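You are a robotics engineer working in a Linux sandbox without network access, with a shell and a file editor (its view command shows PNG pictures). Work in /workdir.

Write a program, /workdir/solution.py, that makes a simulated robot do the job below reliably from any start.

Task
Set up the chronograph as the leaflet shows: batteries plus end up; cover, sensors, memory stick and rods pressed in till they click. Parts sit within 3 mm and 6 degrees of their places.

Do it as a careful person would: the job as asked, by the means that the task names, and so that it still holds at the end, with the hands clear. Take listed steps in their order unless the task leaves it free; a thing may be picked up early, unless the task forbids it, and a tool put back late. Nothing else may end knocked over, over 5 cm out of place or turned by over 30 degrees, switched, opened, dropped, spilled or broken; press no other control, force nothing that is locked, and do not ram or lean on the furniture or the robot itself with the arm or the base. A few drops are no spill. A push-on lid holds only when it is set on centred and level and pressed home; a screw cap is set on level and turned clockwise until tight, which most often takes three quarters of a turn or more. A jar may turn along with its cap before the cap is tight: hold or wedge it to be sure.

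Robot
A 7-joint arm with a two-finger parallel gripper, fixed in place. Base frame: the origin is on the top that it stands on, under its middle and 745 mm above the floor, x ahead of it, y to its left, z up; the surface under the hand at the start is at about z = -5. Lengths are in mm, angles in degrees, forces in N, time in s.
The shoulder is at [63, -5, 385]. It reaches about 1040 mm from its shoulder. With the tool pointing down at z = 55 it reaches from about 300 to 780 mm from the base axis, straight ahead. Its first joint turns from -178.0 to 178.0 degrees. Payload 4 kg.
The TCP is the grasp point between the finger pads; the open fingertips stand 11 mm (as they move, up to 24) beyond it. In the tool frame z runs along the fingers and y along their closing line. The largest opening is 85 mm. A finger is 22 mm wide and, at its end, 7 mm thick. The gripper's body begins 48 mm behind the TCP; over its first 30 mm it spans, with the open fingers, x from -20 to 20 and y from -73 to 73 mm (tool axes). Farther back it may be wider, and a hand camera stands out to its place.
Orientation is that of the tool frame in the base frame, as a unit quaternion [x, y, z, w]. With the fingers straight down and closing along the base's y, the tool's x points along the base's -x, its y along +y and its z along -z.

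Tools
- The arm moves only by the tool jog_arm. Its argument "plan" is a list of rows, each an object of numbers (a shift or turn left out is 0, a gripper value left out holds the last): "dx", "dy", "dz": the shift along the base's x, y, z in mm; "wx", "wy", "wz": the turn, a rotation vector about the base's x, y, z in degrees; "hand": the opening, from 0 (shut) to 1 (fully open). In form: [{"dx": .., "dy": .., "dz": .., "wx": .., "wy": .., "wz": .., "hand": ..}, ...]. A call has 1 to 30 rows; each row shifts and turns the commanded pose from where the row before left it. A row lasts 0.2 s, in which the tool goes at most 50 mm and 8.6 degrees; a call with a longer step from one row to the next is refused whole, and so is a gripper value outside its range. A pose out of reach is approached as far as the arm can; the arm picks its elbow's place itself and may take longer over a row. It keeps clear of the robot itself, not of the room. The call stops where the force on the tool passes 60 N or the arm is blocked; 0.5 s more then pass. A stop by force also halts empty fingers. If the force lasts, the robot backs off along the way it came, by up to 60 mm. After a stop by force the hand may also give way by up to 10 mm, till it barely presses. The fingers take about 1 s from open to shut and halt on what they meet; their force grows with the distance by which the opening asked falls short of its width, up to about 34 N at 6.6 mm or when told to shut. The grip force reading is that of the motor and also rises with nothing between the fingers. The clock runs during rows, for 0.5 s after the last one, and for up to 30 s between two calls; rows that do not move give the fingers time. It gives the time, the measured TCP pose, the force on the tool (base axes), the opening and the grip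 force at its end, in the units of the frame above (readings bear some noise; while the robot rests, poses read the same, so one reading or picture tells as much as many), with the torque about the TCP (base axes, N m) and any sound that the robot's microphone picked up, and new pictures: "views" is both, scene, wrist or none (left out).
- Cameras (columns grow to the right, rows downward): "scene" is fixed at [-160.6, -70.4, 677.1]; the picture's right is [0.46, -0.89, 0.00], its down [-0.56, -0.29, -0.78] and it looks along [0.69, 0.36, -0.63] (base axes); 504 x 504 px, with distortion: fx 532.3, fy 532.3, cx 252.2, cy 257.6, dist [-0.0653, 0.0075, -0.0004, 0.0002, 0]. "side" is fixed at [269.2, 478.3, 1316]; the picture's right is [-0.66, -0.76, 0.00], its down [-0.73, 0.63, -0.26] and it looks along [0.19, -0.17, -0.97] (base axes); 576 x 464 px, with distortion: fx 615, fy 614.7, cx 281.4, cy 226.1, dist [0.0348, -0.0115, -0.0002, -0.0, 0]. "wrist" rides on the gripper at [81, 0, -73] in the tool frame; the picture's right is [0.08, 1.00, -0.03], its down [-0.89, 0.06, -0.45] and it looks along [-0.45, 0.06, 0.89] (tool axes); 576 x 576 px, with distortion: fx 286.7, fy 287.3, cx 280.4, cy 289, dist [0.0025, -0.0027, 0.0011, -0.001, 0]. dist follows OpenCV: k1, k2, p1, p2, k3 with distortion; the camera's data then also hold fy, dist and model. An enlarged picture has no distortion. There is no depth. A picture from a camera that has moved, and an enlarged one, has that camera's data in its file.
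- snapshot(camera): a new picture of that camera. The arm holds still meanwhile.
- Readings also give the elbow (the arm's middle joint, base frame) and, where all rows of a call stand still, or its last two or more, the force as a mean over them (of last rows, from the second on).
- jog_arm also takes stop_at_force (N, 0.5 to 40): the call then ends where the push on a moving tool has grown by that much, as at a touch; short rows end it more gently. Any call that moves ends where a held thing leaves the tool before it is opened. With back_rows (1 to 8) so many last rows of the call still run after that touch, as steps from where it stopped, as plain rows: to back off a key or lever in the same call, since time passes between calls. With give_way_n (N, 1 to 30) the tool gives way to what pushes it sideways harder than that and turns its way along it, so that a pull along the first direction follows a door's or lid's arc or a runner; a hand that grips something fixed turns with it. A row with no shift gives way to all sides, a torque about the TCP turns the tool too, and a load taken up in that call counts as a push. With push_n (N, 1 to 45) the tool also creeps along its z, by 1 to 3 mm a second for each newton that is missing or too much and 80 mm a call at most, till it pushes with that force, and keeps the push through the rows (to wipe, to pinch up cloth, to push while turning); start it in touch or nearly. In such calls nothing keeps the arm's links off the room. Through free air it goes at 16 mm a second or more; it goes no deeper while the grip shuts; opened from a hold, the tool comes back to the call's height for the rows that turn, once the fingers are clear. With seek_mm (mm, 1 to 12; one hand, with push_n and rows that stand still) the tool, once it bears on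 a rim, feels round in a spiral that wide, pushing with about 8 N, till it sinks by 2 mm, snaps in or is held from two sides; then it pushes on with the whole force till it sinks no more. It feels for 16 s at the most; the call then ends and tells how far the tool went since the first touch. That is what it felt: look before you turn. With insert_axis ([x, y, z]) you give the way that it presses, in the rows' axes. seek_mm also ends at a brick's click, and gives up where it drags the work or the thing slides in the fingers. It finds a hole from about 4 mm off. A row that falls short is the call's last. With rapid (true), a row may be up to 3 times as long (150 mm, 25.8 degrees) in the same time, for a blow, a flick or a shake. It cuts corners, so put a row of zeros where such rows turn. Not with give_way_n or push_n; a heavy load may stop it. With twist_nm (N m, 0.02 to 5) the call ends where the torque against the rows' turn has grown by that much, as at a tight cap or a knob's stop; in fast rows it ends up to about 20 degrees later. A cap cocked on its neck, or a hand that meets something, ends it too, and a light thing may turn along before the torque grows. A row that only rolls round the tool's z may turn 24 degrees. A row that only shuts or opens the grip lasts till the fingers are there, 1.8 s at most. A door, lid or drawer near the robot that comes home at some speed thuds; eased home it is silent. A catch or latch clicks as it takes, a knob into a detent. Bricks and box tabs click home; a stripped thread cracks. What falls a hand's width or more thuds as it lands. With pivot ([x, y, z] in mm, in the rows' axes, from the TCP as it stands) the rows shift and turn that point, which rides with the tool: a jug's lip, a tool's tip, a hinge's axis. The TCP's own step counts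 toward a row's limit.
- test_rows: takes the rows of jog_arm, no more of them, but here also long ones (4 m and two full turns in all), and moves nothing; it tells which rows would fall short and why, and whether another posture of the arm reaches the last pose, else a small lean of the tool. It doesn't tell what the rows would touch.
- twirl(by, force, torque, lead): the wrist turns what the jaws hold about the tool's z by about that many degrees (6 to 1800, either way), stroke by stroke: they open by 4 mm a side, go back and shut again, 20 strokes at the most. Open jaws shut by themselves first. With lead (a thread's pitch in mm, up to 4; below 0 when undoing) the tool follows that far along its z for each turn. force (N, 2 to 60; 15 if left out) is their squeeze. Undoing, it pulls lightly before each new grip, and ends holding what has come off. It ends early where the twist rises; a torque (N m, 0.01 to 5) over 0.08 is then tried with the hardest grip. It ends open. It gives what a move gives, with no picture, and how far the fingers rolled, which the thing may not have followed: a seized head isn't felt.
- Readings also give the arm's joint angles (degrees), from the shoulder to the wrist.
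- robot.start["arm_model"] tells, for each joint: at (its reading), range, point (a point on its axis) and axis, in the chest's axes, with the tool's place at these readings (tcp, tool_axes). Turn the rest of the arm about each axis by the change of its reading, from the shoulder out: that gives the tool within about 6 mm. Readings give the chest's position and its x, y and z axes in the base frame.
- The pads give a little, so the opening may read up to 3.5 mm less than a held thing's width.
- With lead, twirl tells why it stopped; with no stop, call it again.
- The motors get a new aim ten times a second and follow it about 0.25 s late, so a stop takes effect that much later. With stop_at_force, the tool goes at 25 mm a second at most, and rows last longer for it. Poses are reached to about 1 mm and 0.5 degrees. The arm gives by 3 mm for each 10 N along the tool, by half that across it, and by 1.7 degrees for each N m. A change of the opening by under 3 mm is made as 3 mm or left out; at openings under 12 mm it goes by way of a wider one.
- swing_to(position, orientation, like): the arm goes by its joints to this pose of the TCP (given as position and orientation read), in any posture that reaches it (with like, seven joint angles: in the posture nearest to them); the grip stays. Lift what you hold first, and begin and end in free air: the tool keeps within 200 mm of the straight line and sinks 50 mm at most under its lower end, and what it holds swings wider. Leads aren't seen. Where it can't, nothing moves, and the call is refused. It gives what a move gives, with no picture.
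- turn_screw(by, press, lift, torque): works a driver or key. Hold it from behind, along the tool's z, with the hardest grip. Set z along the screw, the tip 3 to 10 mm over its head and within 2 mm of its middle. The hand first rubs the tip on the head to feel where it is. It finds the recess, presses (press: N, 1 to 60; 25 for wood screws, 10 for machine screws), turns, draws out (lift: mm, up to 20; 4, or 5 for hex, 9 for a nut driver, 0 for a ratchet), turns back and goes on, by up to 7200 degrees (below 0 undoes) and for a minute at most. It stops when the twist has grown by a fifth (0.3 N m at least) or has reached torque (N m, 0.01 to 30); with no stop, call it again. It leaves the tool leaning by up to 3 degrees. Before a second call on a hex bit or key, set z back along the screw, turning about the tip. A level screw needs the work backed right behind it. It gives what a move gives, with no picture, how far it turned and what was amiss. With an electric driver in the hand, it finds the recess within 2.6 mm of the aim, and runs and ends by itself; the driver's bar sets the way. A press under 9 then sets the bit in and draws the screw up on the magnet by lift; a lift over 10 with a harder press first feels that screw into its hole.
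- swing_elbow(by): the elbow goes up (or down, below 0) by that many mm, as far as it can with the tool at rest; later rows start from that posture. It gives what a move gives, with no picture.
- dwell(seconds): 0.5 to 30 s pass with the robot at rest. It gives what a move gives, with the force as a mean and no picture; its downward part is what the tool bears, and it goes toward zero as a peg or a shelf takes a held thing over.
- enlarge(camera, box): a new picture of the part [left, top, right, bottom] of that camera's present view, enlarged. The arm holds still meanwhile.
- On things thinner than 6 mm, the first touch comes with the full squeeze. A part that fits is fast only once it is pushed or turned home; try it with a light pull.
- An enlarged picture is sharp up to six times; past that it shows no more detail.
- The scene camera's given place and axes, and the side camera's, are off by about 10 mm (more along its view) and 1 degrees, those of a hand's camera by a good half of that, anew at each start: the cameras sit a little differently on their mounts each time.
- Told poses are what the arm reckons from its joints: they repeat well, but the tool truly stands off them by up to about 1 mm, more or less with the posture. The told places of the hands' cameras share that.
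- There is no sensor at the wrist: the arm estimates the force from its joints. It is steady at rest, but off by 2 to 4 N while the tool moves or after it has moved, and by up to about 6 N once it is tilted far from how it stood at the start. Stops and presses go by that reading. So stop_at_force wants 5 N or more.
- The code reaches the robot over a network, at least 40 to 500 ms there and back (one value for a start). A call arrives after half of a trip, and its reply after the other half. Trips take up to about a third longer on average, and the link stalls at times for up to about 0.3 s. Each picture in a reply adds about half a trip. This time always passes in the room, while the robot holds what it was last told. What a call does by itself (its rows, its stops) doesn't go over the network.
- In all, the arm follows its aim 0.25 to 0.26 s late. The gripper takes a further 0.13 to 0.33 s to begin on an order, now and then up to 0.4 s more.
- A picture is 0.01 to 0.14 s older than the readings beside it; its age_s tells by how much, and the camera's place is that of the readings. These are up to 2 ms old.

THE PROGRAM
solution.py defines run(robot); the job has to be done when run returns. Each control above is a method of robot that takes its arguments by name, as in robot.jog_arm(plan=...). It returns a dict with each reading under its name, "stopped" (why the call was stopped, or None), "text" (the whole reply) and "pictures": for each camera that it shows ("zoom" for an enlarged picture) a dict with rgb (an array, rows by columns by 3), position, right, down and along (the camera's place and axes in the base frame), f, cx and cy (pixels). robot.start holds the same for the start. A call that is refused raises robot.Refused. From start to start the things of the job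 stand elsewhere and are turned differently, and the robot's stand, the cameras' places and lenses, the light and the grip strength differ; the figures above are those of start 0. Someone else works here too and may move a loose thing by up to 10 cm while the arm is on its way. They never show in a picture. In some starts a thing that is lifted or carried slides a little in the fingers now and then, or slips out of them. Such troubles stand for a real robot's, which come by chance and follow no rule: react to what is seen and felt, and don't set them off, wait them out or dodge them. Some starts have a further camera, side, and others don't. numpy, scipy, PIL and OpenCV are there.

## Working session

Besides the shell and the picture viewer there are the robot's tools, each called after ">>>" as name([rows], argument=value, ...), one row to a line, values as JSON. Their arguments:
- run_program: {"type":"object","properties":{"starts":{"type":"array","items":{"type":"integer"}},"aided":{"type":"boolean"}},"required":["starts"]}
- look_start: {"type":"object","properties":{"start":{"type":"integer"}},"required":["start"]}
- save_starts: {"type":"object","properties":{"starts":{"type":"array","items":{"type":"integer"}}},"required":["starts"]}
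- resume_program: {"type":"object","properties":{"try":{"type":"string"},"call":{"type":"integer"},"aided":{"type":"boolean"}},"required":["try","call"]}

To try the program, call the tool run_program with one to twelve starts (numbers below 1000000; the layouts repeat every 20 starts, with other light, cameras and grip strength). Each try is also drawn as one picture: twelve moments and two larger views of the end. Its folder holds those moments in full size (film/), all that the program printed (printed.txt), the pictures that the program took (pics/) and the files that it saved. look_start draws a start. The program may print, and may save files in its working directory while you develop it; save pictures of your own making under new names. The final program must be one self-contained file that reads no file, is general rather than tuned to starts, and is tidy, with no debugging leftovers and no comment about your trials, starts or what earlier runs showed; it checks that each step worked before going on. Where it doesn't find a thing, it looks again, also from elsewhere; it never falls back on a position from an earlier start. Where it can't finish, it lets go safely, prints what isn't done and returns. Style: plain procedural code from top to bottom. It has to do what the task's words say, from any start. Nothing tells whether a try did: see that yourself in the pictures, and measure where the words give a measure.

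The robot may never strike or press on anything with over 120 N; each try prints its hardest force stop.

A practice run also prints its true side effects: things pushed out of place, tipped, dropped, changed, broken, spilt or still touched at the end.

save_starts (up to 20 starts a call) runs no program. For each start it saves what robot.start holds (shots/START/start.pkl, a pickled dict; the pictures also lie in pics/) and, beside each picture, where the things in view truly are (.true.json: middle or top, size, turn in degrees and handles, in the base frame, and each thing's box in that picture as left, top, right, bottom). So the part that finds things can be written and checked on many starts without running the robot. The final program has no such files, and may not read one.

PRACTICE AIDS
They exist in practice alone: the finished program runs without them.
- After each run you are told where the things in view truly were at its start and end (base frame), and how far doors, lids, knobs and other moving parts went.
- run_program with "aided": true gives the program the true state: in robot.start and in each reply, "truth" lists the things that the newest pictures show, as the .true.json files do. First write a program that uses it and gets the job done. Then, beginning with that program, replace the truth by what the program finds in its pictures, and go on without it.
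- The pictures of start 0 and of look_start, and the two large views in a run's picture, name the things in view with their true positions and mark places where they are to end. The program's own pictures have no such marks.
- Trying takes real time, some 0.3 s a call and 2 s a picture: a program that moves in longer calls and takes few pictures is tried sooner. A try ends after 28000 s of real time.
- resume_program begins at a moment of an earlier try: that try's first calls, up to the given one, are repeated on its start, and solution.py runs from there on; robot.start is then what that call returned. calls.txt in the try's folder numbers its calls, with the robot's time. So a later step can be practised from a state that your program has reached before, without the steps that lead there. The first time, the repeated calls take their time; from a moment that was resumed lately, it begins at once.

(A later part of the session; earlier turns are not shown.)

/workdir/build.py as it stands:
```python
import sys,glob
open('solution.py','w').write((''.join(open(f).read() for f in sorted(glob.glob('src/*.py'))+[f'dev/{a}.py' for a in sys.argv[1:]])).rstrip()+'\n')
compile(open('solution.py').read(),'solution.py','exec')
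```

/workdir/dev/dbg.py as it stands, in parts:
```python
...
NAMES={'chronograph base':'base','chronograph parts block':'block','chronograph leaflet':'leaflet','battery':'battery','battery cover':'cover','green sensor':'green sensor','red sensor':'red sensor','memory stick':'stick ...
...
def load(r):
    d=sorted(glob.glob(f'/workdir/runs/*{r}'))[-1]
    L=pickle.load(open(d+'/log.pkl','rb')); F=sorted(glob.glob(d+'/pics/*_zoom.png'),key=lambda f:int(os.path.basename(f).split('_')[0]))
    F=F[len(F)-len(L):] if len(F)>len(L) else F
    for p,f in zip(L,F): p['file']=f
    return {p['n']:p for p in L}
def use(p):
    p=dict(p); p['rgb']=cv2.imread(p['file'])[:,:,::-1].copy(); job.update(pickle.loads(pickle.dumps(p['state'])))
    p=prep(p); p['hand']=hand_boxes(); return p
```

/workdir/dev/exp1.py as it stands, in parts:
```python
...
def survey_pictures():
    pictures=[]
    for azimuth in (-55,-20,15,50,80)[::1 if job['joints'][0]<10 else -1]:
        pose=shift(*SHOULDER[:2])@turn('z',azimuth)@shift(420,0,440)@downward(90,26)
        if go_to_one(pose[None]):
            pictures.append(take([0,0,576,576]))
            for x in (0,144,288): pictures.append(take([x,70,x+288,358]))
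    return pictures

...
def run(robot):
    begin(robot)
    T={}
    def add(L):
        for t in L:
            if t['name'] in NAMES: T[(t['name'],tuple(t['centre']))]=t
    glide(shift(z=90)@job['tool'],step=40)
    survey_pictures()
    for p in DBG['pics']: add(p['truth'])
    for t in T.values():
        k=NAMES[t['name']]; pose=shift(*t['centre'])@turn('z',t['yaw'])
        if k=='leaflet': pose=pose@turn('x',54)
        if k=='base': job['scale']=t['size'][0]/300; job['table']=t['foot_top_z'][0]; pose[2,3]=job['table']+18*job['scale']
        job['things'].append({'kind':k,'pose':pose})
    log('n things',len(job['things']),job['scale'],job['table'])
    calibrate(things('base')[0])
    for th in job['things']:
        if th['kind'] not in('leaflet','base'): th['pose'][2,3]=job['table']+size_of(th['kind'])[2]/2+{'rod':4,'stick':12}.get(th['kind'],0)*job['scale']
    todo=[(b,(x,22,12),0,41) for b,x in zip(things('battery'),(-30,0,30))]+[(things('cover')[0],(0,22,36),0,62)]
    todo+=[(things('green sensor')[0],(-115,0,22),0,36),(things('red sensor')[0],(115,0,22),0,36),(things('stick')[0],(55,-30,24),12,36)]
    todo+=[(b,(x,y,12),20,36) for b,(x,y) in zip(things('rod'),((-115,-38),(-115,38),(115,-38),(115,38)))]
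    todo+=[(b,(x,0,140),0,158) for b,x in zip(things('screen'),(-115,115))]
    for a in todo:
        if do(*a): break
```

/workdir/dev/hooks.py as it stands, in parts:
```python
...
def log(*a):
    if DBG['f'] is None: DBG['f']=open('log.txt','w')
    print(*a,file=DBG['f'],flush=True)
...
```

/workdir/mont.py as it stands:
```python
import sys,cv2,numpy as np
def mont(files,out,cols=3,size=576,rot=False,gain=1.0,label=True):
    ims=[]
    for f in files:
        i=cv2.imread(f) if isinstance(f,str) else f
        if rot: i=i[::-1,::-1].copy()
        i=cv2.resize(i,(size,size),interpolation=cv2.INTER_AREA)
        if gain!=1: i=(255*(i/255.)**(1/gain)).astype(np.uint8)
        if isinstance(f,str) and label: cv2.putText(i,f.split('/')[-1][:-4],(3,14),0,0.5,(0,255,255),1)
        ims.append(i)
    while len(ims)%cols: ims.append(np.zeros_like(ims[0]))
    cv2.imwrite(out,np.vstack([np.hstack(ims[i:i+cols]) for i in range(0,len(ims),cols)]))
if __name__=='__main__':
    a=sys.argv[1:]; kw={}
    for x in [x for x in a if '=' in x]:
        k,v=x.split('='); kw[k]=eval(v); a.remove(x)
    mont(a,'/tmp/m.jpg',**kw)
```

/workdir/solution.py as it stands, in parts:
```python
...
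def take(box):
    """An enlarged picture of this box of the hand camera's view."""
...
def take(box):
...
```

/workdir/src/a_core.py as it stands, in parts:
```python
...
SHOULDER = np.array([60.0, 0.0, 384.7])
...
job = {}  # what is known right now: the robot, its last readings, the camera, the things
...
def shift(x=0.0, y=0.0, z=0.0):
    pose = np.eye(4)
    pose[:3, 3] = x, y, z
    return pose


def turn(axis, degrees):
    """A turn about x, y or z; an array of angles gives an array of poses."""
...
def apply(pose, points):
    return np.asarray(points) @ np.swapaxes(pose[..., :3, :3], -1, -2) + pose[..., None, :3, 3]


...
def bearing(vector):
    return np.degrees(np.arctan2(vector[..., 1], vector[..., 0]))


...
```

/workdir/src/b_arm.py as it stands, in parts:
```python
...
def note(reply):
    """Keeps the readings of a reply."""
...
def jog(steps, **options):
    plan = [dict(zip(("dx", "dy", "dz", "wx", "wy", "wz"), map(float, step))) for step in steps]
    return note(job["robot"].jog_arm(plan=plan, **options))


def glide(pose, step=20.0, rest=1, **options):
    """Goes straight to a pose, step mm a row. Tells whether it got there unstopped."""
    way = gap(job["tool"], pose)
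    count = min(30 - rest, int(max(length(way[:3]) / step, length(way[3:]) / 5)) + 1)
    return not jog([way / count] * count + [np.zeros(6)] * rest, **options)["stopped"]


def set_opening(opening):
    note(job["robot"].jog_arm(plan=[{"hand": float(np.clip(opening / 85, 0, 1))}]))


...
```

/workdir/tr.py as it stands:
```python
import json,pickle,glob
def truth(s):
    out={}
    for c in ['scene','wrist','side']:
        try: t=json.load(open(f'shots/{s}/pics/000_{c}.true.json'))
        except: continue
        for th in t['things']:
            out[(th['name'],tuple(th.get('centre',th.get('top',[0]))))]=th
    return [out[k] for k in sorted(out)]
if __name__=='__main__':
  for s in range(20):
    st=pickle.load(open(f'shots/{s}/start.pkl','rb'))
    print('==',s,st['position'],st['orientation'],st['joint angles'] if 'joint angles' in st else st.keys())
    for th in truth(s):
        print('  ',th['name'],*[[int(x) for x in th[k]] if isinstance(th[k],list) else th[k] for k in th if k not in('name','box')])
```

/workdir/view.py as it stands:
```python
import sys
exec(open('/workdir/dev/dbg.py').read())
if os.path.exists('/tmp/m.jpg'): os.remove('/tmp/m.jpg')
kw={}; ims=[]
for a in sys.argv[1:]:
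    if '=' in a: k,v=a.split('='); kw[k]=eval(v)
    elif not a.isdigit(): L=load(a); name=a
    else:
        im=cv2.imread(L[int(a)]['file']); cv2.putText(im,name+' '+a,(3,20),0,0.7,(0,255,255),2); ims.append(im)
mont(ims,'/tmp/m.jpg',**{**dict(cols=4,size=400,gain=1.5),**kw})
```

```bash
cd /workdir && cat > dev/exp2.py <<'E'
def run(robot):
    job.update({"robot": robot, "clicks": 0, "held": None, "things": [], "scale": 1.0, "table": -5.0, "area": None,
                "camera fix": np.eye(4)})
    note(robot.start)
    set_opening(0)
    jog([[0,0,-4,0,0,0]]*12,stop_at_force=6)
    for f in (10,15,20,25,30,35,40,45):
        r=jog([np.zeros(6)]*8,push_n=f,insert_axis=[0,0,-1],views='wrist')
        log([(t['centre'],t['foot_top_z']) for t in r['truth'] if 'cover' in t['name']])
    glide(shift(z=50)@job['tool'],step=4)
E
python3 build.py exp2 hooks
```

```text
(no output)
```

>>> resume_program(try="007_start0", call=135, aided=true)

```text
start 0: the program ran to its end; ended at 236 s after 11 calls; force stops 0; side effects: none; picture: runs/008_start0/film.png
truly, at the start (base frame, mm): chronograph base middle [267.0, 292.0, 14.0], turned 176.0 degrees; battery middle [706.0, 165.0, 19.0], turned 74.0 degrees; battery middle [349.0, 390.0, 19.0], turned -4.0 degrees; battery middle [609.0, 463.0, 19.0], turned 88.0 degrees; light screen middle [467.0, 222.0, 1.0], turned -15.0 degrees; light screen middle [540.0, 292.0, 1.0], turned 18.0 degrees; green sensor middle [551.0, 439.0, 9.0], turned -145.0 degrees; red sensor middle [657.0, 488.0, 9.0], turned -161.0 degrees; battery cover middle [323.0, 121.0, 10.0], turned -31.0 degrees; memory stick middle [708.0, 260.0, 28.0], turned -170.0 degrees; screen rod middle [656.0, 247.0, 69.0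], turned -86.0 degrees; screen rod middle [643.0, 299.0, 69.0], turned 61.0 degrees; screen rod middle [630.0, 351.0, 69.0], turned 41.0 degrees; screen rod middle [617.0, 402.0, 69.0], turned 86.0 degrees; chronograph leaflet middle [382.0, 567.0, 124.0], turned 4.0 degrees; chronograph parts block middle [663.0, 331.0, 6.0], turned 14.0 degrees
truly, at the end (base frame, mm): chronograph base middle [267.0, 292.0, 14.0], turned 176.0 degrees; battery middle [295.0, 269.0, 31.0], turned 116.0 degrees; battery middle [266.0, 271.0, 31.0], turned -64.0 degrees; battery middle [237.0, 273.0, 31.0], turned 27.0 degrees; light screen middle [467.0, 222.0, 1.0], turned -15.0 degrees; light screen middle [540.0, 292.0, 1.0], turned 18.0 degrees; green sensor middle [551.0, 439.0, 9.0], turned -145.0 degrees; red sensor middle [657.0, 488.0, 9.0], turned -161.0 degrees; battery cover middle [266.0, 271.0, 45.0], turned -4.0 degrees; memory stick middle [708.0, 260.0, 28.0], turned -170.0 degrees; screen rod middle [656.0, 247.0, 69.0], turned -86.0 degrees; screen rod middle [643.0, 299.0, 69.0], turned 61.0 degrees; screen rod middle [630.0, 351.0, 69.0], turned 41.0 degrees; screen rod middle [617.0, 402.0, 69.0], turned 86.0 degrees; reducer ring middle [73.0, 301.0, 4.0], turned -123.0 degrees; red paddle middle [80.0, 212.0, -1.0], turned 21.0 degrees
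truly, parts that move: blind slat turns from -2 (shut) to 82 (open) degrees: 0 at the start, 0 to 0 on the way, 0 at the end
```

```bash
cd /workdir && cut -c1-200 runs/008_start0/log.txt
```

```text
  #1 211s jog_a d=[0, 0, 0] -> [264.4, 270.1, 119.0] F [-0.8, 0.1, 2.0] w 0.0
  #2 214s jog_a stop_at_force=6 d=[0.0, 0.0, -48.0] -> [264.8, 270.8, 84.9] F [-1.4, 2.1, 2.3] w 0.0 stopped in row 10: touch
  #3 216s jog_a push_n=10 views=wrist d=[0.0, 0.0, 0.0] -> [265.1, 271.1, 84.5] F [-1.0, 1.2, 11.1] w 0.0
[([266.0, 271.0, 46.0], [30.0, 61.0])]
  #4 219s jog_a push_n=15 views=wrist d=[0.0, 0.0, 0.0] -> [265.3, 271.0, 84.4] F [-2.2, 1.9, 13.8] w 0.0
[([266.0, 271.0, 45.0], [30.0, 61.0])]
  #5 221s jog_a push_n=20 views=wrist d=[0.0, 0.0, 0.0] -> [265.1, 271.0, 83.3] F [-3.1, -1.2, 21.0] w 0.0 heard: snap
[([266.0, 270.0, 44.0], [29.0, 60.0])]
  #6 223s jog_a push_n=25 views=wrist d=[0.0, 0.0, 0.0] -> [265.1, 271.0, 83.3] F [-3.3, -1.6, 23.8] w 0.0
[([266.0, 270.0, 44.0], [29.0, 60.0])]
  #7 226s jog_a push_n=30 views=wrist d=[0.0, 0.0, 0.0] -> [265.1, 271.0, 83.2] F [-3.9, -2.3, 28.8] w 0.0
[([266.0, 271.0, 44.0], [29.0, 60.0])]
  #8 228s jog_a push_n=35 views=wrist d=[0.0, 0.0, 0.0] -> [265.1, 271.0, 83.2] F [-4.2, -2.9, 33.8] w 0.0
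[([266.0, 271.0, 44.0], [29.0, 60.0])]
  #9 230s jog_a push_n=40 views=wrist d=[0.0, 0.0, 0.0] -> [265.1, 271.0, 83.1] F [-4.6, -3.8, 38.9] w 0.0
[([266.0, 271.0, 44.0], [29.0, 60.0])]
  #10 232s jog_a push_n=45 views=wrist d=[0.0, 0.0, 0.0] -> [265.1, 271.0, 83.1] F [-5.3, -4.3, 43.9] w 0.0
[([266.0, 271.0, 44.0], [29.0, 60.0])]
  #11 236s jog_a d=[0.0, 0.0, 50.0] -> [264.5, 269.9, 114.9] F [-1.3, -1.0, 0.5] w 0.0
real 31 cpu 1
```

```bash
cd /workdir
cat > /tmp/a.py <<'E'
exec(open('/workdir/dev/dbg.py').read())
L=load('007_start0')
for n in (3,4,5,6):
    p=L[n]; print({k:np.round(p[k],3) for k in('f','cx','cy','along','right','position')}, [k for k in p if k not in('f','cx','cy','along','right','position')] if n==3 else '')
a=[cv2.imread(L[n]['file']).astype(float) for n in (3,4,5,6)]
print(a[1][:,288:].mean((0,1)),a[2][:,:288].mean((0,1)),a[0][70:358,144:288].mean((0,1)))
print(a[2][:,288:].mean((0,1)),a[3][:,:288].mean((0,1)),a[0][70:358,288:432].mean((0,1)))
T={}
for n in range(3,27):
    if n in L:
        for t in L[n]['truth']: T[t['name'],tuple(t.get('centre',[0]))]=t
for t in T.values():
    if t['name'] not in NAMES: print({k:v for k,v in t.items() if k in('name','centre','size','yaw','top')})
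from tr import truth
for s in range(20):
    T=truth(s); g=lambda n:[t for t in T if t['name']==n]
    az=[bearing(np.array(t['centre'])-SHOULDER) for t in T if t['name'] in NAMES and 'leaf' not in t['name']]
    b,l=g('chronograph base'),g('chronograph leaflet')
    if b and l:
        b,l=b[0],l[0]; P=np.linalg.inv(shift(*l['centre'])@turn('z',l['yaw']))
        print(s,len(az),round(min(az)),round(max(az)),'base in leaflet',apply(P,b['centre'])[0][:2].round(),(b['yaw']-l['yaw'])%360,'robot',apply(P,[60,0,0])[0][:2].round())
E
python3 /tmp/a.py
```

```text
{'f': np.float64(284.2), 'cx': np.float64(278.9), 'cy': np.float64(290.2), 'along': array([ 0.02,  0.06, -1.  ]), 'right': array([0.12, 0.99, 0.06]), 'position': array([ 92.3, 422.9, 542.3])} ['down', 'age_s', 'told', 'tool', 'n', 'tag', 'truth', 'state', 'file']
{'f': np.float64(572.6), 'cx': np.float64(560.5), 'cy': np.float64(438.4), 'along': array([ 0.02,  0.06, -1.  ]), 'right': array([0.12, 0.99, 0.06]), 'position': array([ 92.6, 422.8, 542.1])} 
{'f': np.float64(572.4), 'cx': np.float64(271.9), 'cy': np.float64(438.3), 'along': array([ 0.02,  0.06, -1.  ]), 'right': array([0.12, 0.99, 0.06]), 'position': array([ 92.8, 422.7, 542. ])} 
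{'f': np.float64(568.1), 'cx': np.float64(-15.1), 'cy': np.float64(438.4), 'along': array([ 0.02,  0.06, -1.  ]), 'right': array([0.12, 0.99, 0.06]), 'position': array([ 92.8, 422.7, 541.9])} 
[ 66.01 103.9  116.12] [ 56.3   92.81 103.76] [48.88 81.38 90.84]
[100.37 134.56 145.87] [ 91.44 122.7  132.82] [ 89.83 120.48 130.41]
0 15 14 55 base in leaflet [-134. -266.] 172.0 robot [-361. -543.]
1 15 -5 50 base in leaflet [-123. -247.] 355.0 robot [-339. -526.]
3 15 -35 19 base in leaflet [-126. -178.] 358.0 robot [-345. -437.]
4 15 -79 50 base in leaflet [-223. -259.] 1.0 robot [ -96. -498.]
5 14 17 87 base in leaflet [-159. -273.] 359.0 robot [-296. -544.]
6 14 8 74 base in leaflet [-164. -268.] 167.0 robot [-270. -537.]
9 15 -32 11 base in leaflet [-198. -301.] 17.0 robot [-434. -501.]
11 15 -69 28 base in leaflet [-122. -207.] 3.0 robot [ -39. -469.]
14 15 -8 35 base in leaflet [-176. -290.] 358.0 robot [-389. -528.]
15 15 -69 30 base in leaflet [-170. -271.] 356.0 robot [ -64. -516.]
17 15 11 65 base in leaflet [-189. -281.] 357.0 robot [-326. -571.]
18 15 -25 58 base in leaflet [-172. -209.] 169.0 robot [-174. -512.]
19 14 -7 32 base in leaflet [-106. -277.] 181.0 robot [-338. -543.]
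```

```bash
cd /workdir && python3 - <<'E'
s=open('dev/exp1.py').read()
a=s[:s.index('LOW=')]
a=a.replace("for azimuth in (-55,-20,15,50,80)[","for azimuth,r in ((-80,320),(-48,380),(-16,430),(16,430),(48,430),(80,400))[").replace("shift(420,0,440)","shift(r,0,440)")
b=s[s.index('def run('):s.index("    for th in job['things']:\n        if th['kind'] not in('leaflet','base')")]
open('dev/exp3.py','w').write(a+b+"    take([0,0,576,576])\n")
E
python3 build.py exp3 hooks; tail -75 solution.py | head -30
```

```text
    for heading,tilt,distance in ((130,8,270),(60,26,430),(0,0,230),(-60,35,260),(-130,8,270)):
        h,t,d=np.array(np.meshgrid([0,-20,20],[0,-10,10,-20],[0,50,100])).reshape(3,-1)
        if go_to_one(viewing(top,out+heading+h,tilt+t,distance+d),abs(h)/20+abs(t)/10+d/50):
            pictures.append(zoom(top,175))
    own=[]
    for p in pictures:
        sc,T=slide(p,base,base['pose'],12)
        T,sh=refine([p],base,T,(8,8,12,1,1,3),(6,4,2,1.2))
        log('cal view',round(sc,2),round(sh,2),gap(base['pose'],T))
    def views(x): return [np.linalg.inv(camera(p)@nudge(x[:6]))@scaled('base',moved(base['pose'],x[6:12]))@stretch(1+x[12]) for p in pictures]
    x,sh,n=fit(pictures,base,views,(5,5,5,.6,.6,.6,10,10,10,0,0,3,.04),(8,6,4,3,2,1.2,.8,.8))
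    log('CAL',x,x[12]*100,sh,n)
    job['camera fix']=job['camera fix']@nudge(x[:6]); job['scale']*=1+x[12]; base['pose']=moved(base['pose'],x[6:12])
    job['table']=base['pose'][2,3]-18*job['scale']; log('table',job['table'],'scale',job['scale'])

def run(robot):
    begin(robot)
    T={}
    def add(L):
        for t in L:
            if t['name'] in NAMES: T[(t['name'],tuple(t['centre']))]=t
    glide(shift(z=90)@job['tool'],step=40)
    survey_pictures()
    for p in DBG['pics']: add(p['truth'])
    for t in T.values():
        k=NAMES[t['name']]; pose=shift(*t['centre'])@turn('z',t['yaw'])
        if k=='leaflet': pose=pose@turn('x',54)
        if k=='base': job['scale']=t['size'][0]/300; job['table']=t['foot_top_z'][0]; pose[2,3]=job['table']+18*job['scale']
        job['things'].append({'kind':k,'pose':pose})
    log('n things',len(job['things']),job['scale'],job['table'])
```

>>> run_program(starts=[20,21,22,23,24,25,26,27,28,29], aided=true)

```text
start 20: the program ran to its end; ended at 55 s after 45 calls; force stops 0; side effects: none; picture: runs/009_start20/film.png
truly, at the start (base frame, mm): chronograph base middle [267.0, 292.0, 14.0], turned 176.0 degrees; battery middle [706.0, 165.0, 19.0], turned 74.0 degrees; battery middle [349.0, 391.0, 19.0], turned -4.0 degrees; battery middle [608.0, 463.0, 19.0], turned 88.0 degrees; light screen middle [466.0, 222.0, 1.0], turned -15.0 degrees; light screen middle [540.0, 292.0, 1.0], turned 18.0 degrees; green sensor middle [551.0, 439.0, 9.0], turned -145.0 degrees; red sensor middle [656.0, 488.0, 9.0], turned -161.0 degrees; battery cover middle [323.0, 121.0, 10.0], turned -31.0 degrees; memory stick middle [708.0, 261.0, 28.0], turned -170.0 degrees; screen rod middle [656.0,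 247.0, 69.0], turned -86.0 degrees; screen rod middle [643.0, 299.0, 69.0], turned 61.0 degrees; screen rod middle [630.0, 351.0, 69.0], turned 41.0 degrees; screen rod middle [617.0, 402.0, 69.0], turned 86.0 degrees; keeper bar middle [-27.0, 438.0, 0.0], turned 15.0 degrees; yellow paddle middle [6.0, 355.0, -1.0], turned 3.0 degrees
truly, at the end (base frame, mm): chronograph base middle [267.0, 292.0, 14.0], turned 176.0 degrees; battery middle [706.0, 165.0, 19.0], turned 74.0 degrees; battery middle [349.0, 391.0, 19.0], turned -4.0 degrees; battery middle [608.0, 463.0, 19.0], turned 88.0 degrees; light screen middle [466.0, 222.0, 1.0], turned -15.0 degrees; light screen middle [540.0, 292.0, 1.0], turned 18.0 degrees; green sensor middle [551.0, 439.0, 9.0], turned -145.0 degrees; red sensor middle [656.0, 488.0, 9.0], turned -161.0 degrees; battery cover middle [323.0, 121.0, 10.0], turned -31.0 degrees; memory stick middle [708.0, 261.0, 28.0], turned -170.0 degrees; screen rod middle [656.0, 247.0, 69.0], turned -86.0 degrees; screen rod middle [643.0, 299.0, 69.0], turned 61.0 degrees; screen rod middle [630.0, 351.0, 69.0], turned 41.0 degrees; screen rod middle [617.0, 402.0, 69.0], turned 86.0 degrees; reducer ring middle [73.0, 301.0, 4.0], turned -123.0 degrees; red paddle middle [80.0, 212.0, -1.0], turned 21.0 degrees

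start 21: the program ran to its end; ended at 70 s after 45 calls; force stops 0; side effects: none; picture: runs/009_start21/film.png
truly, at the start (base frame, mm): chronograph base middle [285.0, 271.0, 10.0], turned -7.0 degrees; battery middle [596.0, -50.0, 15.0], turned 135.0 degrees; battery middle [533.0, 240.0, 15.0], turned -144.0 degrees; battery middle [519.0, 194.0, 15.0], turned -136.0 degrees; light screen middle [456.0, 355.0, -3.0], turned 95.0 degrees; light screen middle [598.0, 236.0, -3.0], turned -170.0 degrees; green sensor middle [847.0, 316.0, 5.0], turned -68.0 degrees; red sensor middle [677.0, 353.0, 5.0], turned -108.0 degrees; battery cover middle [392.0, 109.0, 5.0], turned 39.0 degrees; memory stick middle [755.0, 132.0, 25.0], turned -177.0 degrees; screen rod middle [700.0, 129.0, 66.0], turned 144.0 degrees; screen rod middle [697.0, 183.0, 66.0], turned 113.0 degrees; screen rod middle [694.0, 237.0, 66.0], turned -61.0 degrees; screen rod middle [690.0, 291.0, 66.0], turned 50.0 degrees; chronograph leaflet middle [417.0, 514.0, 116.0], turned -2.0 degrees; reducer ring middle [91.0, 302.0, -1.0], turned -76.0 degrees
truly, at the end (base frame, mm): chronograph base middle [285.0, 271.0, 10.0], turned -7.0 degrees; battery middle [596.0, -50.0, 15.0], turned 135.0 degrees; battery middle [533.0, 240.0, 15.0], turned -144.0 degrees; battery middle [519.0, 194.0, 15.0], turned -136.0 degrees; light screen middle [456.0, 355.0, -3.0], turned 95.0 degrees; light screen middle [598.0, 236.0, -3.0], turned -170.0 degrees; green sensor middle [847.0, 316.0, 5.0], turned -68.0 degrees; red sensor middle [677.0, 353.0, 5.0], turned -108.0 degrees; battery cover middle [392.0, 109.0, 5.0], turned 39.0 degrees; memory stick middle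 [755.0, 132.0, 25.0], turned -177.0 degrees; screen rod middle [700.0, 129.0, 66.0], turned 144.0 degrees; screen rod middle [697.0, 183.0, 66.0], turned 113.0 degrees; screen rod middle [694.0, 237.0, 66.0], turned -61.0 degrees; screen rod middle [690.0, 291.0, 66.0], turned 50.0 degrees; reducer ring middle [91.0, 302.0, -1.0], turned -76.0 degrees; red paddle middle [120.0, 172.0, -4.0], turned 43.0 degrees

start 22: the program ran to its end; ended at 65 s after 44 calls; force stops 0; side effects: none; picture: runs/009_start22/film.png
truly, at the start (base frame, mm): chronograph base middle [327.0, 184.0, 18.0], turned -31.0 degrees; battery middle [782.0, -133.0, 22.0], turned 141.0 degrees; battery middle [661.0, -71.0, 22.0], turned 5.0 degrees; battery middle [445.0, -30.0, 22.0], turned -27.0 degrees; light screen middle [581.0, 113.0, 5.0], turned 48.0 degrees; light screen middle [486.0, -50.0, 5.0], turned -46.0 degrees; green sensor middle [609.0, -12.0, 13.0], turned 139.0 degrees; red sensor middle [674.0, -266.0, 13.0], turned -5.0 degrees; battery cover middle [179.0, -13.0, 13.0], turned -84.0 degrees; memory stick middle [555.0, -290.0, 31.0], turned 155.0 degrees; screen rod middle [507.0, -267.0, 71.0], turned 75.0 degrees; screen rod middle [529.0, -221.0, 71.0], turned 145.0 degrees; screen rod middle [551.0, -174.0, 71.0], turned -28.0 degrees; screen rod middle [573.0, -128.0, 71.0], turned 72.0 degrees; chronograph parts block middle [564.0, -209.0, 10.0], turned -25.0 degrees; blind slat middle [593.0, -612.0, 389.0], turned to 0.0 degrees (shut -2.0, open 82.0)
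truly, at the end (base frame, mm): chronograph base middle [327.0, 184.0, 18.0], turned -31.0 degrees; battery middle [782.0, -133.0, 22.0], turned 141.0 degrees; battery middle [661.0, -71.0, 22.0], turned 5.0 degrees; battery middle [445.0, -30.0, 22.0], turned -27.0 degrees; light screen middle [581.0, 113.0, 5.0], turned 48.0 degrees; light screen middle [486.0, -50.0, 5.0], turned -46.0 degrees; green sensor middle [609.0, -12.0, 13.0], turned 139.0 degrees; red sensor middle [674.0, -266.0, 13.0], turned -5.0 degrees; battery cover middle [179.0, -13.0, 13.0], turned -84.0 degrees; memory stick middle [555.0, -290.0, 31.0], turned 155.0 degrees; screen rod middle [507.0, -267.0, 71.0], turned 75.0 degrees; screen rod middle [529.0, -221.0, 71.0], turned 145.0 degrees; screen rod middle [551.0, -174.0, 71.0], turned -28.0 degrees; screen rod middle [573.0, -128.0, 71.0], turned 72.0 degrees; chronograph leaflet middle [596.0, 272.0, 125.0], turned -33.0 degrees; reducer ring middle [117.0, 249.0, 8.0], turned -153.0 degrees
truly, parts that move: blind slat turns from -2 (shut) to 82 (open) degrees: 0 at the start, 0 to 0 on the way, 0 at the end

start 23: the program ran to its end; ended at 49 s after 42 calls; force stops 0; side effects: none; picture: runs/009_start23/film.png
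truly, at the start (base frame, mm): chronograph base middle [381.0, 109.0, 16.0], turned -33.0 degrees; battery middle [513.0, -21.0, 21.0], turned 141.0 degrees; battery middle [720.0, -291.0, 21.0], turned -13.0 degrees; battery middle [585.0, -41.0, 21.0], turned -67.0 degrees; light screen middle [778.0, -250.0, 4.0], turned -111.0 degrees; light screen middle [445.0, -217.0, 4.0], turned -33.0 degrees; green sensor middle [776.0, 52.0, 11.0], turned 13.0 degrees; red sensor middle [596.0, -376.0, 11.0], turned -177.0 degrees; battery cover middle [422.0, -78.0, 12.0], turned -71.0 degrees; memory stick middle [658.0, -251.0, 30.0], turned 149.0 degrees; screen rod middle [615.0, -221.0, 70.0], turned -109.0 degrees; screen rod middle [645.0, -178.0, 70.0], turned 28.0 degrees; screen rod middle [675.0, -135.0, 70.0], turned -57.0 degrees; screen rod middle [705.0, -93.0, 70.0], turned 106.0 degrees; chronograph leaflet middle [581.0, 197.0, 125.0], turned -31.0 degrees; chronograph parts block middle [681.0, -172.0, 8.0], turned -35.0 degrees
truly, at the end (base frame, mm): chronograph base middle [381.0, 109.0, 16.0], turned -33.0 degrees; battery middle [513.0, -21.0, 21.0], turned 141.0 degrees; battery middle [720.0, -291.0, 21.0], turned -13.0 degrees; battery middle [585.0, -41.0, 21.0], turned -67.0 degrees; light screen middle [778.0, -250.0, 4.0], turned -111.0 degrees; light screen middle [445.0, -217.0, 4.0], turned -33.0 degrees; green sensor middle [776.0, 52.0, 11.0], turned 13.0 degrees; red sensor middle [596.0, -376.0, 11.0], turned -177.0 degrees; battery cover middle [422.0, -78.0, 12.0], turned -71.0 degrees; memory stick middle [658.0, -251.0, 30.0], turned 149.0 degrees; screen rod middle [615.0, -221.0, 70.0], turned -109.0 degrees; screen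 rod middle [645.0, -178.0, 70.0], turned 28.0 degrees; screen rod middle [675.0, -135.0, 70.0], turned -57.0 degrees; screen rod middle [705.0, -93.0, 70.0], turned 106.0 degrees; chronograph leaflet middle [581.0, 197.0, 125.0], turned -31.0 degrees; reducer ring middle [211.0, 225.0, 6.0], turned -141.0 degrees

start 24: the program ran to its end; ended at 62 s after 44 calls; force stops 0; side effects: none; picture: runs/009_start24/film.png
truly, at the start (base frame, mm): chronograph base middle [276.0, 163.0, 16.0], turned -80.0 degrees; battery middle [410.0, -144.0, 21.0], turned 169.0 degrees; battery middle [181.0, -418.0, 21.0], turned -46.0 degrees; battery middle [120.0, -309.0, 21.0], turned -99.0 degrees; light screen middle [328.0, -117.0, 2.0], turned -177.0 degrees; light screen middle [397.0, -43.0, 2.0], turned 29.0 degrees; green sensor middle [470.0, -293.0, 10.0], turned -101.0 degrees; red sensor middle [308.0, -359.0, 10.0], turned 112.0 degrees; battery cover middle [156.0, 114.0, 11.0], turned -96.0 degrees; memory stick middle [232.0, -308.0, 31.0], turned 100.0 degrees; screen rod middle [223.0, -251.0, 74.0], turned -61.0 degrees; screen rod middle [278.0, -242.0, 74.0], turned -95.0 degrees; screen rod middle [333.0, -232.0, 74.0], turned 80.0 degrees; screen rod middle [389.0, -222.0, 74.0], turned 55.0 degrees; chronograph leaflet middle [567.0, -17.0, 126.0], turned -81.0 degrees; chronograph parts block middle [310.0, -265.0, 7.0], turned -80.0 degrees
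truly, at the end (base frame, mm): chronograph base middle [276.0, 163.0, 16.0], turned -80.0 degrees; battery middle [410.0, -144.0, 21.0], turned 169.0 degrees; battery middle [181.0, -418.0, 21.0], turned -46.0 degrees; battery middle [120.0, -309.0, 21.0], turned -99.0 degrees; light screen middle [328.0, -117.0, 2.0], turned -177.0 degrees; light screen middle [397.0, -43.0, 2.0], turned 29.0 degrees; green sensor middle [470.0, -293.0, 10.0], turned -101.0 degrees; red sensor middle [308.0, -359.0, 10.0], turned 112.0 degrees; battery cover middle [156.0, 114.0, 11.0], turned -96.0 degrees; memory stick middle [232.0, -308.0, 31.0], turned 100.0 degrees; screen rod middle [223.0, -251.0, 74.0], turned -61.0 degrees; screen rod middle [278.0, -242.0, 74.0], turned -95.0 degrees; screen rod middle [333.0, -232.0, 74.0], turned 80.0 degrees; screen rod middle [389.0, -222.0, 74.0], turned 55.0 degrees; reducer ring middle [375.0, 339.0, 4.0], turned 157.0 degrees; red paddle middle [142.0, 340.0, 0.0], turned -83.0 degrees
truly, parts that move: blind slat turns from -2 (shut) to 82 (open) degrees: 0 at the start, 0 to 0 on the way, 0 at the end

start 25: the program ran to its end; ended at 47 s after 44 calls; force stops 0; side effects: none; picture: runs/009_start25/film.png
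truly, at the start (base frame, mm): chronograph base middle [137.0, 294.0, 20.0], turned 11.0 degrees; battery middle [392.0, 457.0, 25.0], turned 150.0 degrees; battery middle [658.0, 327.0, 25.0], turned 60.0 degrees; battery middle [406.0, 510.0, 25.0], turned 79.0 degrees; light screen middle [360.0, 324.0, 5.0], turned -18.0 degrees; light screen middle [711.0, 195.0, 5.0], turned -53.0 degrees; green sensor middle [613.0, 503.0, 14.0], turned 67.0 degrees; red sensor middle [329.0, 445.0, 14.0], turned -153.0 degrees; battery cover middle [83.0, 389.0, 14.0], turned 15.0 degrees; memory stick middle [583.0, 257.0, 35.0], turned -170.0 degrees; screen rod middle [524.0, 247.0, 80.0], turned 82.0 degrees; screen rod middle [514.0, 305.0, 80.0], turned -142.0 degrees; screen rod middle [504.0, 363.0, 80.0], turned -73.0 degrees; screen rod middle [495.0, 421.0, 80.0], turned -44.0 degrees; blind slat middle [871.0, -10.0, 388.0], turned to 0.0 degrees (shut -2.0, open 82.0); chronograph parts block middle [539.0, 339.0, 10.0], turned 10.0 degrees
truly, at the end (base frame, mm): chronograph base middle [137.0, 294.0, 20.0], turned 11.0 degrees; battery middle [392.0, 457.0, 25.0], turned 150.0 degrees; battery middle [658.0, 327.0, 25.0], turned 60.0 degrees; battery middle [406.0, 510.0, 25.0], turned 79.0 degrees; light screen middle [360.0, 324.0, 5.0], turned -18.0 degrees; light screen middle [711.0, 195.0, 5.0], turned -53.0 degrees; green sensor middle [613.0, 503.0, 14.0], turned 67.0 degrees; red sensor middle [329.0, 445.0, 14.0], turned -153.0 degrees; battery cover middle [83.0, 389.0, 14.0], turned 15.0 degrees; memory stick middle [583.0, 257.0, 35.0], turned -170.0 degrees; screen rod middle [524.0, 247.0, 80.0], turned 82.0 degrees; screen rod middle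 [514.0, 305.0, 80.0], turned -142.0 degrees; screen rod middle [504.0, 363.0, 80.0], turned -73.0 degrees; screen rod middle [495.0, 421.0, 80.0], turned -44.0 degrees; red paddle middle [-52.0, 203.0, 2.0], turned 12.0 degrees; reducer ring middle [-79.0, 336.0, 7.0], turned -84.0 degrees
truly, parts that move: blind slat turns from -2 (shut) to 82 (open) degrees: 0 at the start, 0 to 0 on the way, 0 at the end

start 26: the program ran to its end; ended at 66 s after 45 calls; force stops 0; side effects: none; picture: runs/009_start26/film.png
truly, at the start (base frame, mm): chronograph base middle [142.0, 277.0, 21.0], turned 172.0 degrees; battery middle [675.0, 268.0, 26.0], turned 77.0 degrees; battery middle [353.0, 350.0, 26.0], turned 38.0 degrees; battery middle [432.0, 339.0, 26.0], turned 62.0 degrees; light screen middle [359.0, 145.0, 6.0], turned -97.0 degrees; light screen middle [434.0, 427.0, 6.0], turned 106.0 degrees; green sensor middle [566.0, 472.0, 15.0], turned -145.0 degrees; red sensor middle [668.0, 82.0, 15.0], turned -118.0 degrees; battery cover middle [158.0, 145.0, 15.0], turned 8.0 degrees; memory stick middle [584.0, 200.0, 36.0], turned -178.0 degrees; screen rod middle [524.0, 197.0, 81.0], turned -133.0 degrees; screen rod middle [521.0, 256.0, 81.0], turned -88.0 degrees; screen rod middle [519.0, 315.0, 81.0], turned -79.0 degrees; screen rod middle [516.0, 373.0, 81.0], turned 3.0 degrees; chronograph leaflet middle [282.0, 558.0, 126.0], turned 5.0 degrees; chronograph parts block middle [550.0, 286.0, 12.0], turned 2.0 degrees
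truly, at the end (base frame, mm): chronograph base middle [142.0, 277.0, 21.0], turned 172.0 degrees; battery middle [675.0, 268.0, 26.0], turned 77.0 degrees; battery middle [353.0, 350.0, 26.0], turned 38.0 degrees; battery middle [432.0, 339.0, 26.0], turned 62.0 degrees; light screen middle [359.0, 145.0, 6.0], turned -97.0 degrees; light screen middle [434.0, 427.0, 6.0], turned 106.0 degrees; green sensor middle [566.0, 472.0, 15.0], turned -145.0 degrees; red sensor middle [668.0, 82.0, 15.0], turned -118.0 degrees; battery cover middle [158.0, 145.0, 15.0], turned 8.0 degrees; memory stick middle [584.0, 200.0, 36.0], turned -178.0 degrees; screen rod middle [524.0, 197.0, 81.0], turned -133.0 degrees; screen rod middle [521.0, 256.0, 81.0], turned -88.0 degrees; screen rod middle [519.0, 315.0, 81.0], turned -79.0 degrees; screen rod middle [516.0, 373.0, 81.0], turned 3.0 degrees; reducer ring middle [-89.0, 281.0, 7.0], turned -83.0 degrees; red paddle middle [-73.0, 178.0, 4.0], turned 2.0 degrees
truly, parts that move: blind slat turns from -2 (shut) to 82 (open) degrees: 0 at the start, 0 to 0 on the way, 0 at the end

start 27: the program ran to its end; ended at 57 s after 45 calls; force stops 0; side effects: none; picture: runs/009_start27/film.png
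truly, at the start (base frame, mm): chronograph base middle [324.0, 285.0, 19.0], turned -171.0 degrees; battery middle [503.0, 324.0, 24.0], turned 109.0 degrees; battery middle [803.0, 310.0, 24.0], turned -29.0 degrees; battery middle [745.0, 51.0, 24.0], turned -67.0 degrees; light screen middle [540.0, 247.0, 6.0], turned 6.0 degrees; light screen middle [796.0, -50.0, 6.0], turned -41.0 degrees; green sensor middle [711.0, 283.0, 14.0], turned 84.0 degrees; red sensor middle [616.0, 360.0, 14.0], turned -73.0 degrees; battery cover middle [343.0, 78.0, 14.0], turned -2.0 degrees; memory stick middle [672.0, 39.0, 34.0], turned 179.0 degrees; screen rod middle [616.0, 40.0, 76.0], turned -179.0 degrees; screen rod middle [616.0, 95.0, 76.0], turned 39.0 degrees; screen rod middle [617.0, 150.0, 76.0], turned 164.0 degrees; screen rod middle [617.0, 205.0, 76.0], turned 24.0 degrees; chronograph leaflet middle [419.0, 508.0, 131.0], turned -3.0 degrees; reducer ring middle [115.0, 282.0, 7.0], turned -75.0 degrees
truly, at the end (base frame, mm): chronograph base middle [324.0, 285.0, 19.0], turned -171.0 degrees; battery middle [503.0, 324.0, 24.0], turned 109.0 degrees; battery middle [803.0, 310.0, 24.0], turned -29.0 degrees; battery middle [745.0, 51.0, 24.0], turned -67.0 degrees; light screen middle [540.0, 247.0, 6.0], turned 6.0 degrees; light screen middle [796.0, -50.0, 6.0], turned -41.0 degrees; green sensor middle [711.0, 283.0, 14.0], turned 84.0 degrees; red sensor middle [616.0, 360.0, 14.0], turned -73.0 degrees; battery cover middle [343.0, 78.0, 14.0], turned -2.0 degrees; memory stick middle [672.0, 39.0, 34.0], turned 179.0 degrees; screen rod middle [616.0, 40.0, 76.0], turned -179.0 degrees; screen rod middle [616.0, 95.0, 76.0], turned 39.0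 degrees; screen rod middle [617.0, 150.0, 76.0], turned 164.0 degrees; screen rod middle [617.0, 205.0, 76.0], turned 24.0 degrees; reducer ring middle [115.0, 282.0, 7.0], turned -75.0 degrees; chronograph leaflet middle [419.0, 508.0, 131.0], turned -3.0 degrees

start 28: the program ran to its end; ended at 48 s after 43 calls; force stops 0; side effects: none; picture: runs/009_start28/film.png
truly, at the start (base frame, mm): chronograph base middle [331.0, 237.0, 19.0], turned -3.0 degrees; battery middle [596.0, 149.0, 24.0], turned -45.0 degrees; battery middle [764.0, 49.0, 24.0], turned 55.0 degrees; battery middle [536.0, 248.0, 24.0], turned -151.0 degrees; light screen middle [530.0, 112.0, 5.0], turned -1.0 degrees; light screen middle [590.0, 17.0, 5.0], turned -11.0 degrees; green sensor middle [722.0, 154.0, 13.0], turned 70.0 degrees; red sensor middle [802.0, -20.0, 13.0], turned 112.0 degrees; battery cover middle [262.0, 110.0, 14.0], turned -24.0 degrees; memory stick middle [685.0, -113.0, 34.0], turned 166.0 degrees; screen rod middle [630.0, -99.0, 76.0], turned 124.0 degrees; screen rod middle [643.0, -45.0, 76.0], turned -93.0 degrees; screen rod middle [657.0, 10.0, 76.0], turned 51.0 degrees; screen rod middle [671.0, 64.0, 76.0], turned 50.0 degrees; chronograph leaflet middle [586.0, 409.0, 130.0], turned -15.0 degrees; reducer ring middle [127.0, 270.0, 6.0], turned -122.0 degrees
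truly, at the end (base frame, mm): chronograph base middle [331.0, 237.0, 19.0], turned -3.0 degrees; battery middle [596.0, 149.0, 24.0], turned -45.0 degrees; battery middle [764.0, 49.0, 24.0], turned 55.0 degrees; battery middle [536.0, 248.0, 24.0], turned -151.0 degrees; light screen middle [530.0, 112.0, 5.0], turned -1.0 degrees; light screen middle [590.0, 17.0, 5.0], turned -11.0 degrees; green sensor middle [722.0, 154.0, 13.0], turned 70.0 degrees; red sensor middle [802.0, -20.0, 13.0], turned 112.0 degrees; battery cover middle [262.0, 110.0, 14.0], turned -24.0 degrees; memory stick middle [685.0, -113.0, 34.0], turned 166.0 degrees; screen rod middle [630.0, -99.0, 76.0], turned 124.0 degrees; screen rod middle [643.0, -45.0, 76.0], turned -93.0 degrees; screen rod middle [657.0, 10.0, 76.0], turned 51.0 degrees; screen rod middle [671.0, 64.0, 76.0], turned 50.0 degrees; reducer ring middle [127.0, 270.0, 6.0], turned -122.0 degrees; chronograph leaflet middle [586.0, 409.0, 130.0], turned -15.0 degrees

start 29: the program ran to its end; ended at 48 s after 44 calls; force stops 0; side effects: none; picture: runs/009_start29/film.png
truly, at the start (base frame, mm): chronograph base middle [369.0, -20.0, 15.0], turned -27.0 degrees; battery middle [656.0, -114.0, 20.0], turned 179.0 degrees; battery middle [502.0, 84.0, 20.0], turned -87.0 degrees; battery middle [805.0, -394.0, 20.0], turned 133.0 degrees; light screen middle [547.0, -176.0, 2.0], turned -43.0 degrees; light screen middle [587.0, -221.0, 2.0], turned -39.0 degrees; green sensor middle [596.0, -65.0, 10.0], turned -167.0 degrees; red sensor middle [882.0, -276.0, 10.0], turned -78.0 degrees; battery cover middle [318.0, -161.0, 10.0], turned -34.0 degrees; memory stick middle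 [674.0, -323.0, 29.0], turned 147.0 degrees; screen rod middle [629.0, -294.0, 69.0], turned -79.0 degrees; screen rod middle [658.0, -250.0, 69.0], turned 107.0 degrees; screen rod middle [686.0, -206.0, 69.0], turned -69.0 degrees; screen rod middle [715.0, -162.0, 69.0], turned 58.0 degrees; chronograph leaflet middle [720.0, 59.0, 120.0], turned -44.0 degrees; chronograph parts block middle [694.0, -243.0, 7.0], turned -33.0 degrees
truly, at the end (base frame, mm): chronograph base middle [369.0, -20.0, 15.0], turned -27.0 degrees; battery middle [656.0, -114.0, 20.0], turned 179.0 degrees; battery middle [502.0, 84.0, 20.0], turned -87.0 degrees; battery middle [805.0, -394.0, 20.0], turned 133.0 degrees; light screen middle [547.0, -176.0, 2.0], turned -43.0 degrees; light screen middle [587.0, -221.0, 2.0], turned -39.0 degrees; green sensor middle [596.0, -65.0, 10.0], turned -167.0 degrees; red sensor middle [882.0, -276.0, 10.0], turned -78.0 degrees; battery cover middle [318.0, -161.0, 10.0], turned -34.0 degrees; memory stick middle [674.0, -323.0, 29.0], turned 147.0 degrees; screen rod middle [629.0, -294.0, 69.0], turned -79.0 degrees; screen rod middle [658.0, -250.0, 69.0], turned 107.0 degrees; screen rod middle [686.0, -206.0, 69.0], turned -69.0 degrees; screen rod middle [715.0, -162.0, 69.0], turned 58.0 degrees; reducer ring middle [300.0, 130.0, 4.0], turned 170.0 degrees; red paddle middle [202.0, 84.0, 0.0], turned -30.0 degrees
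```

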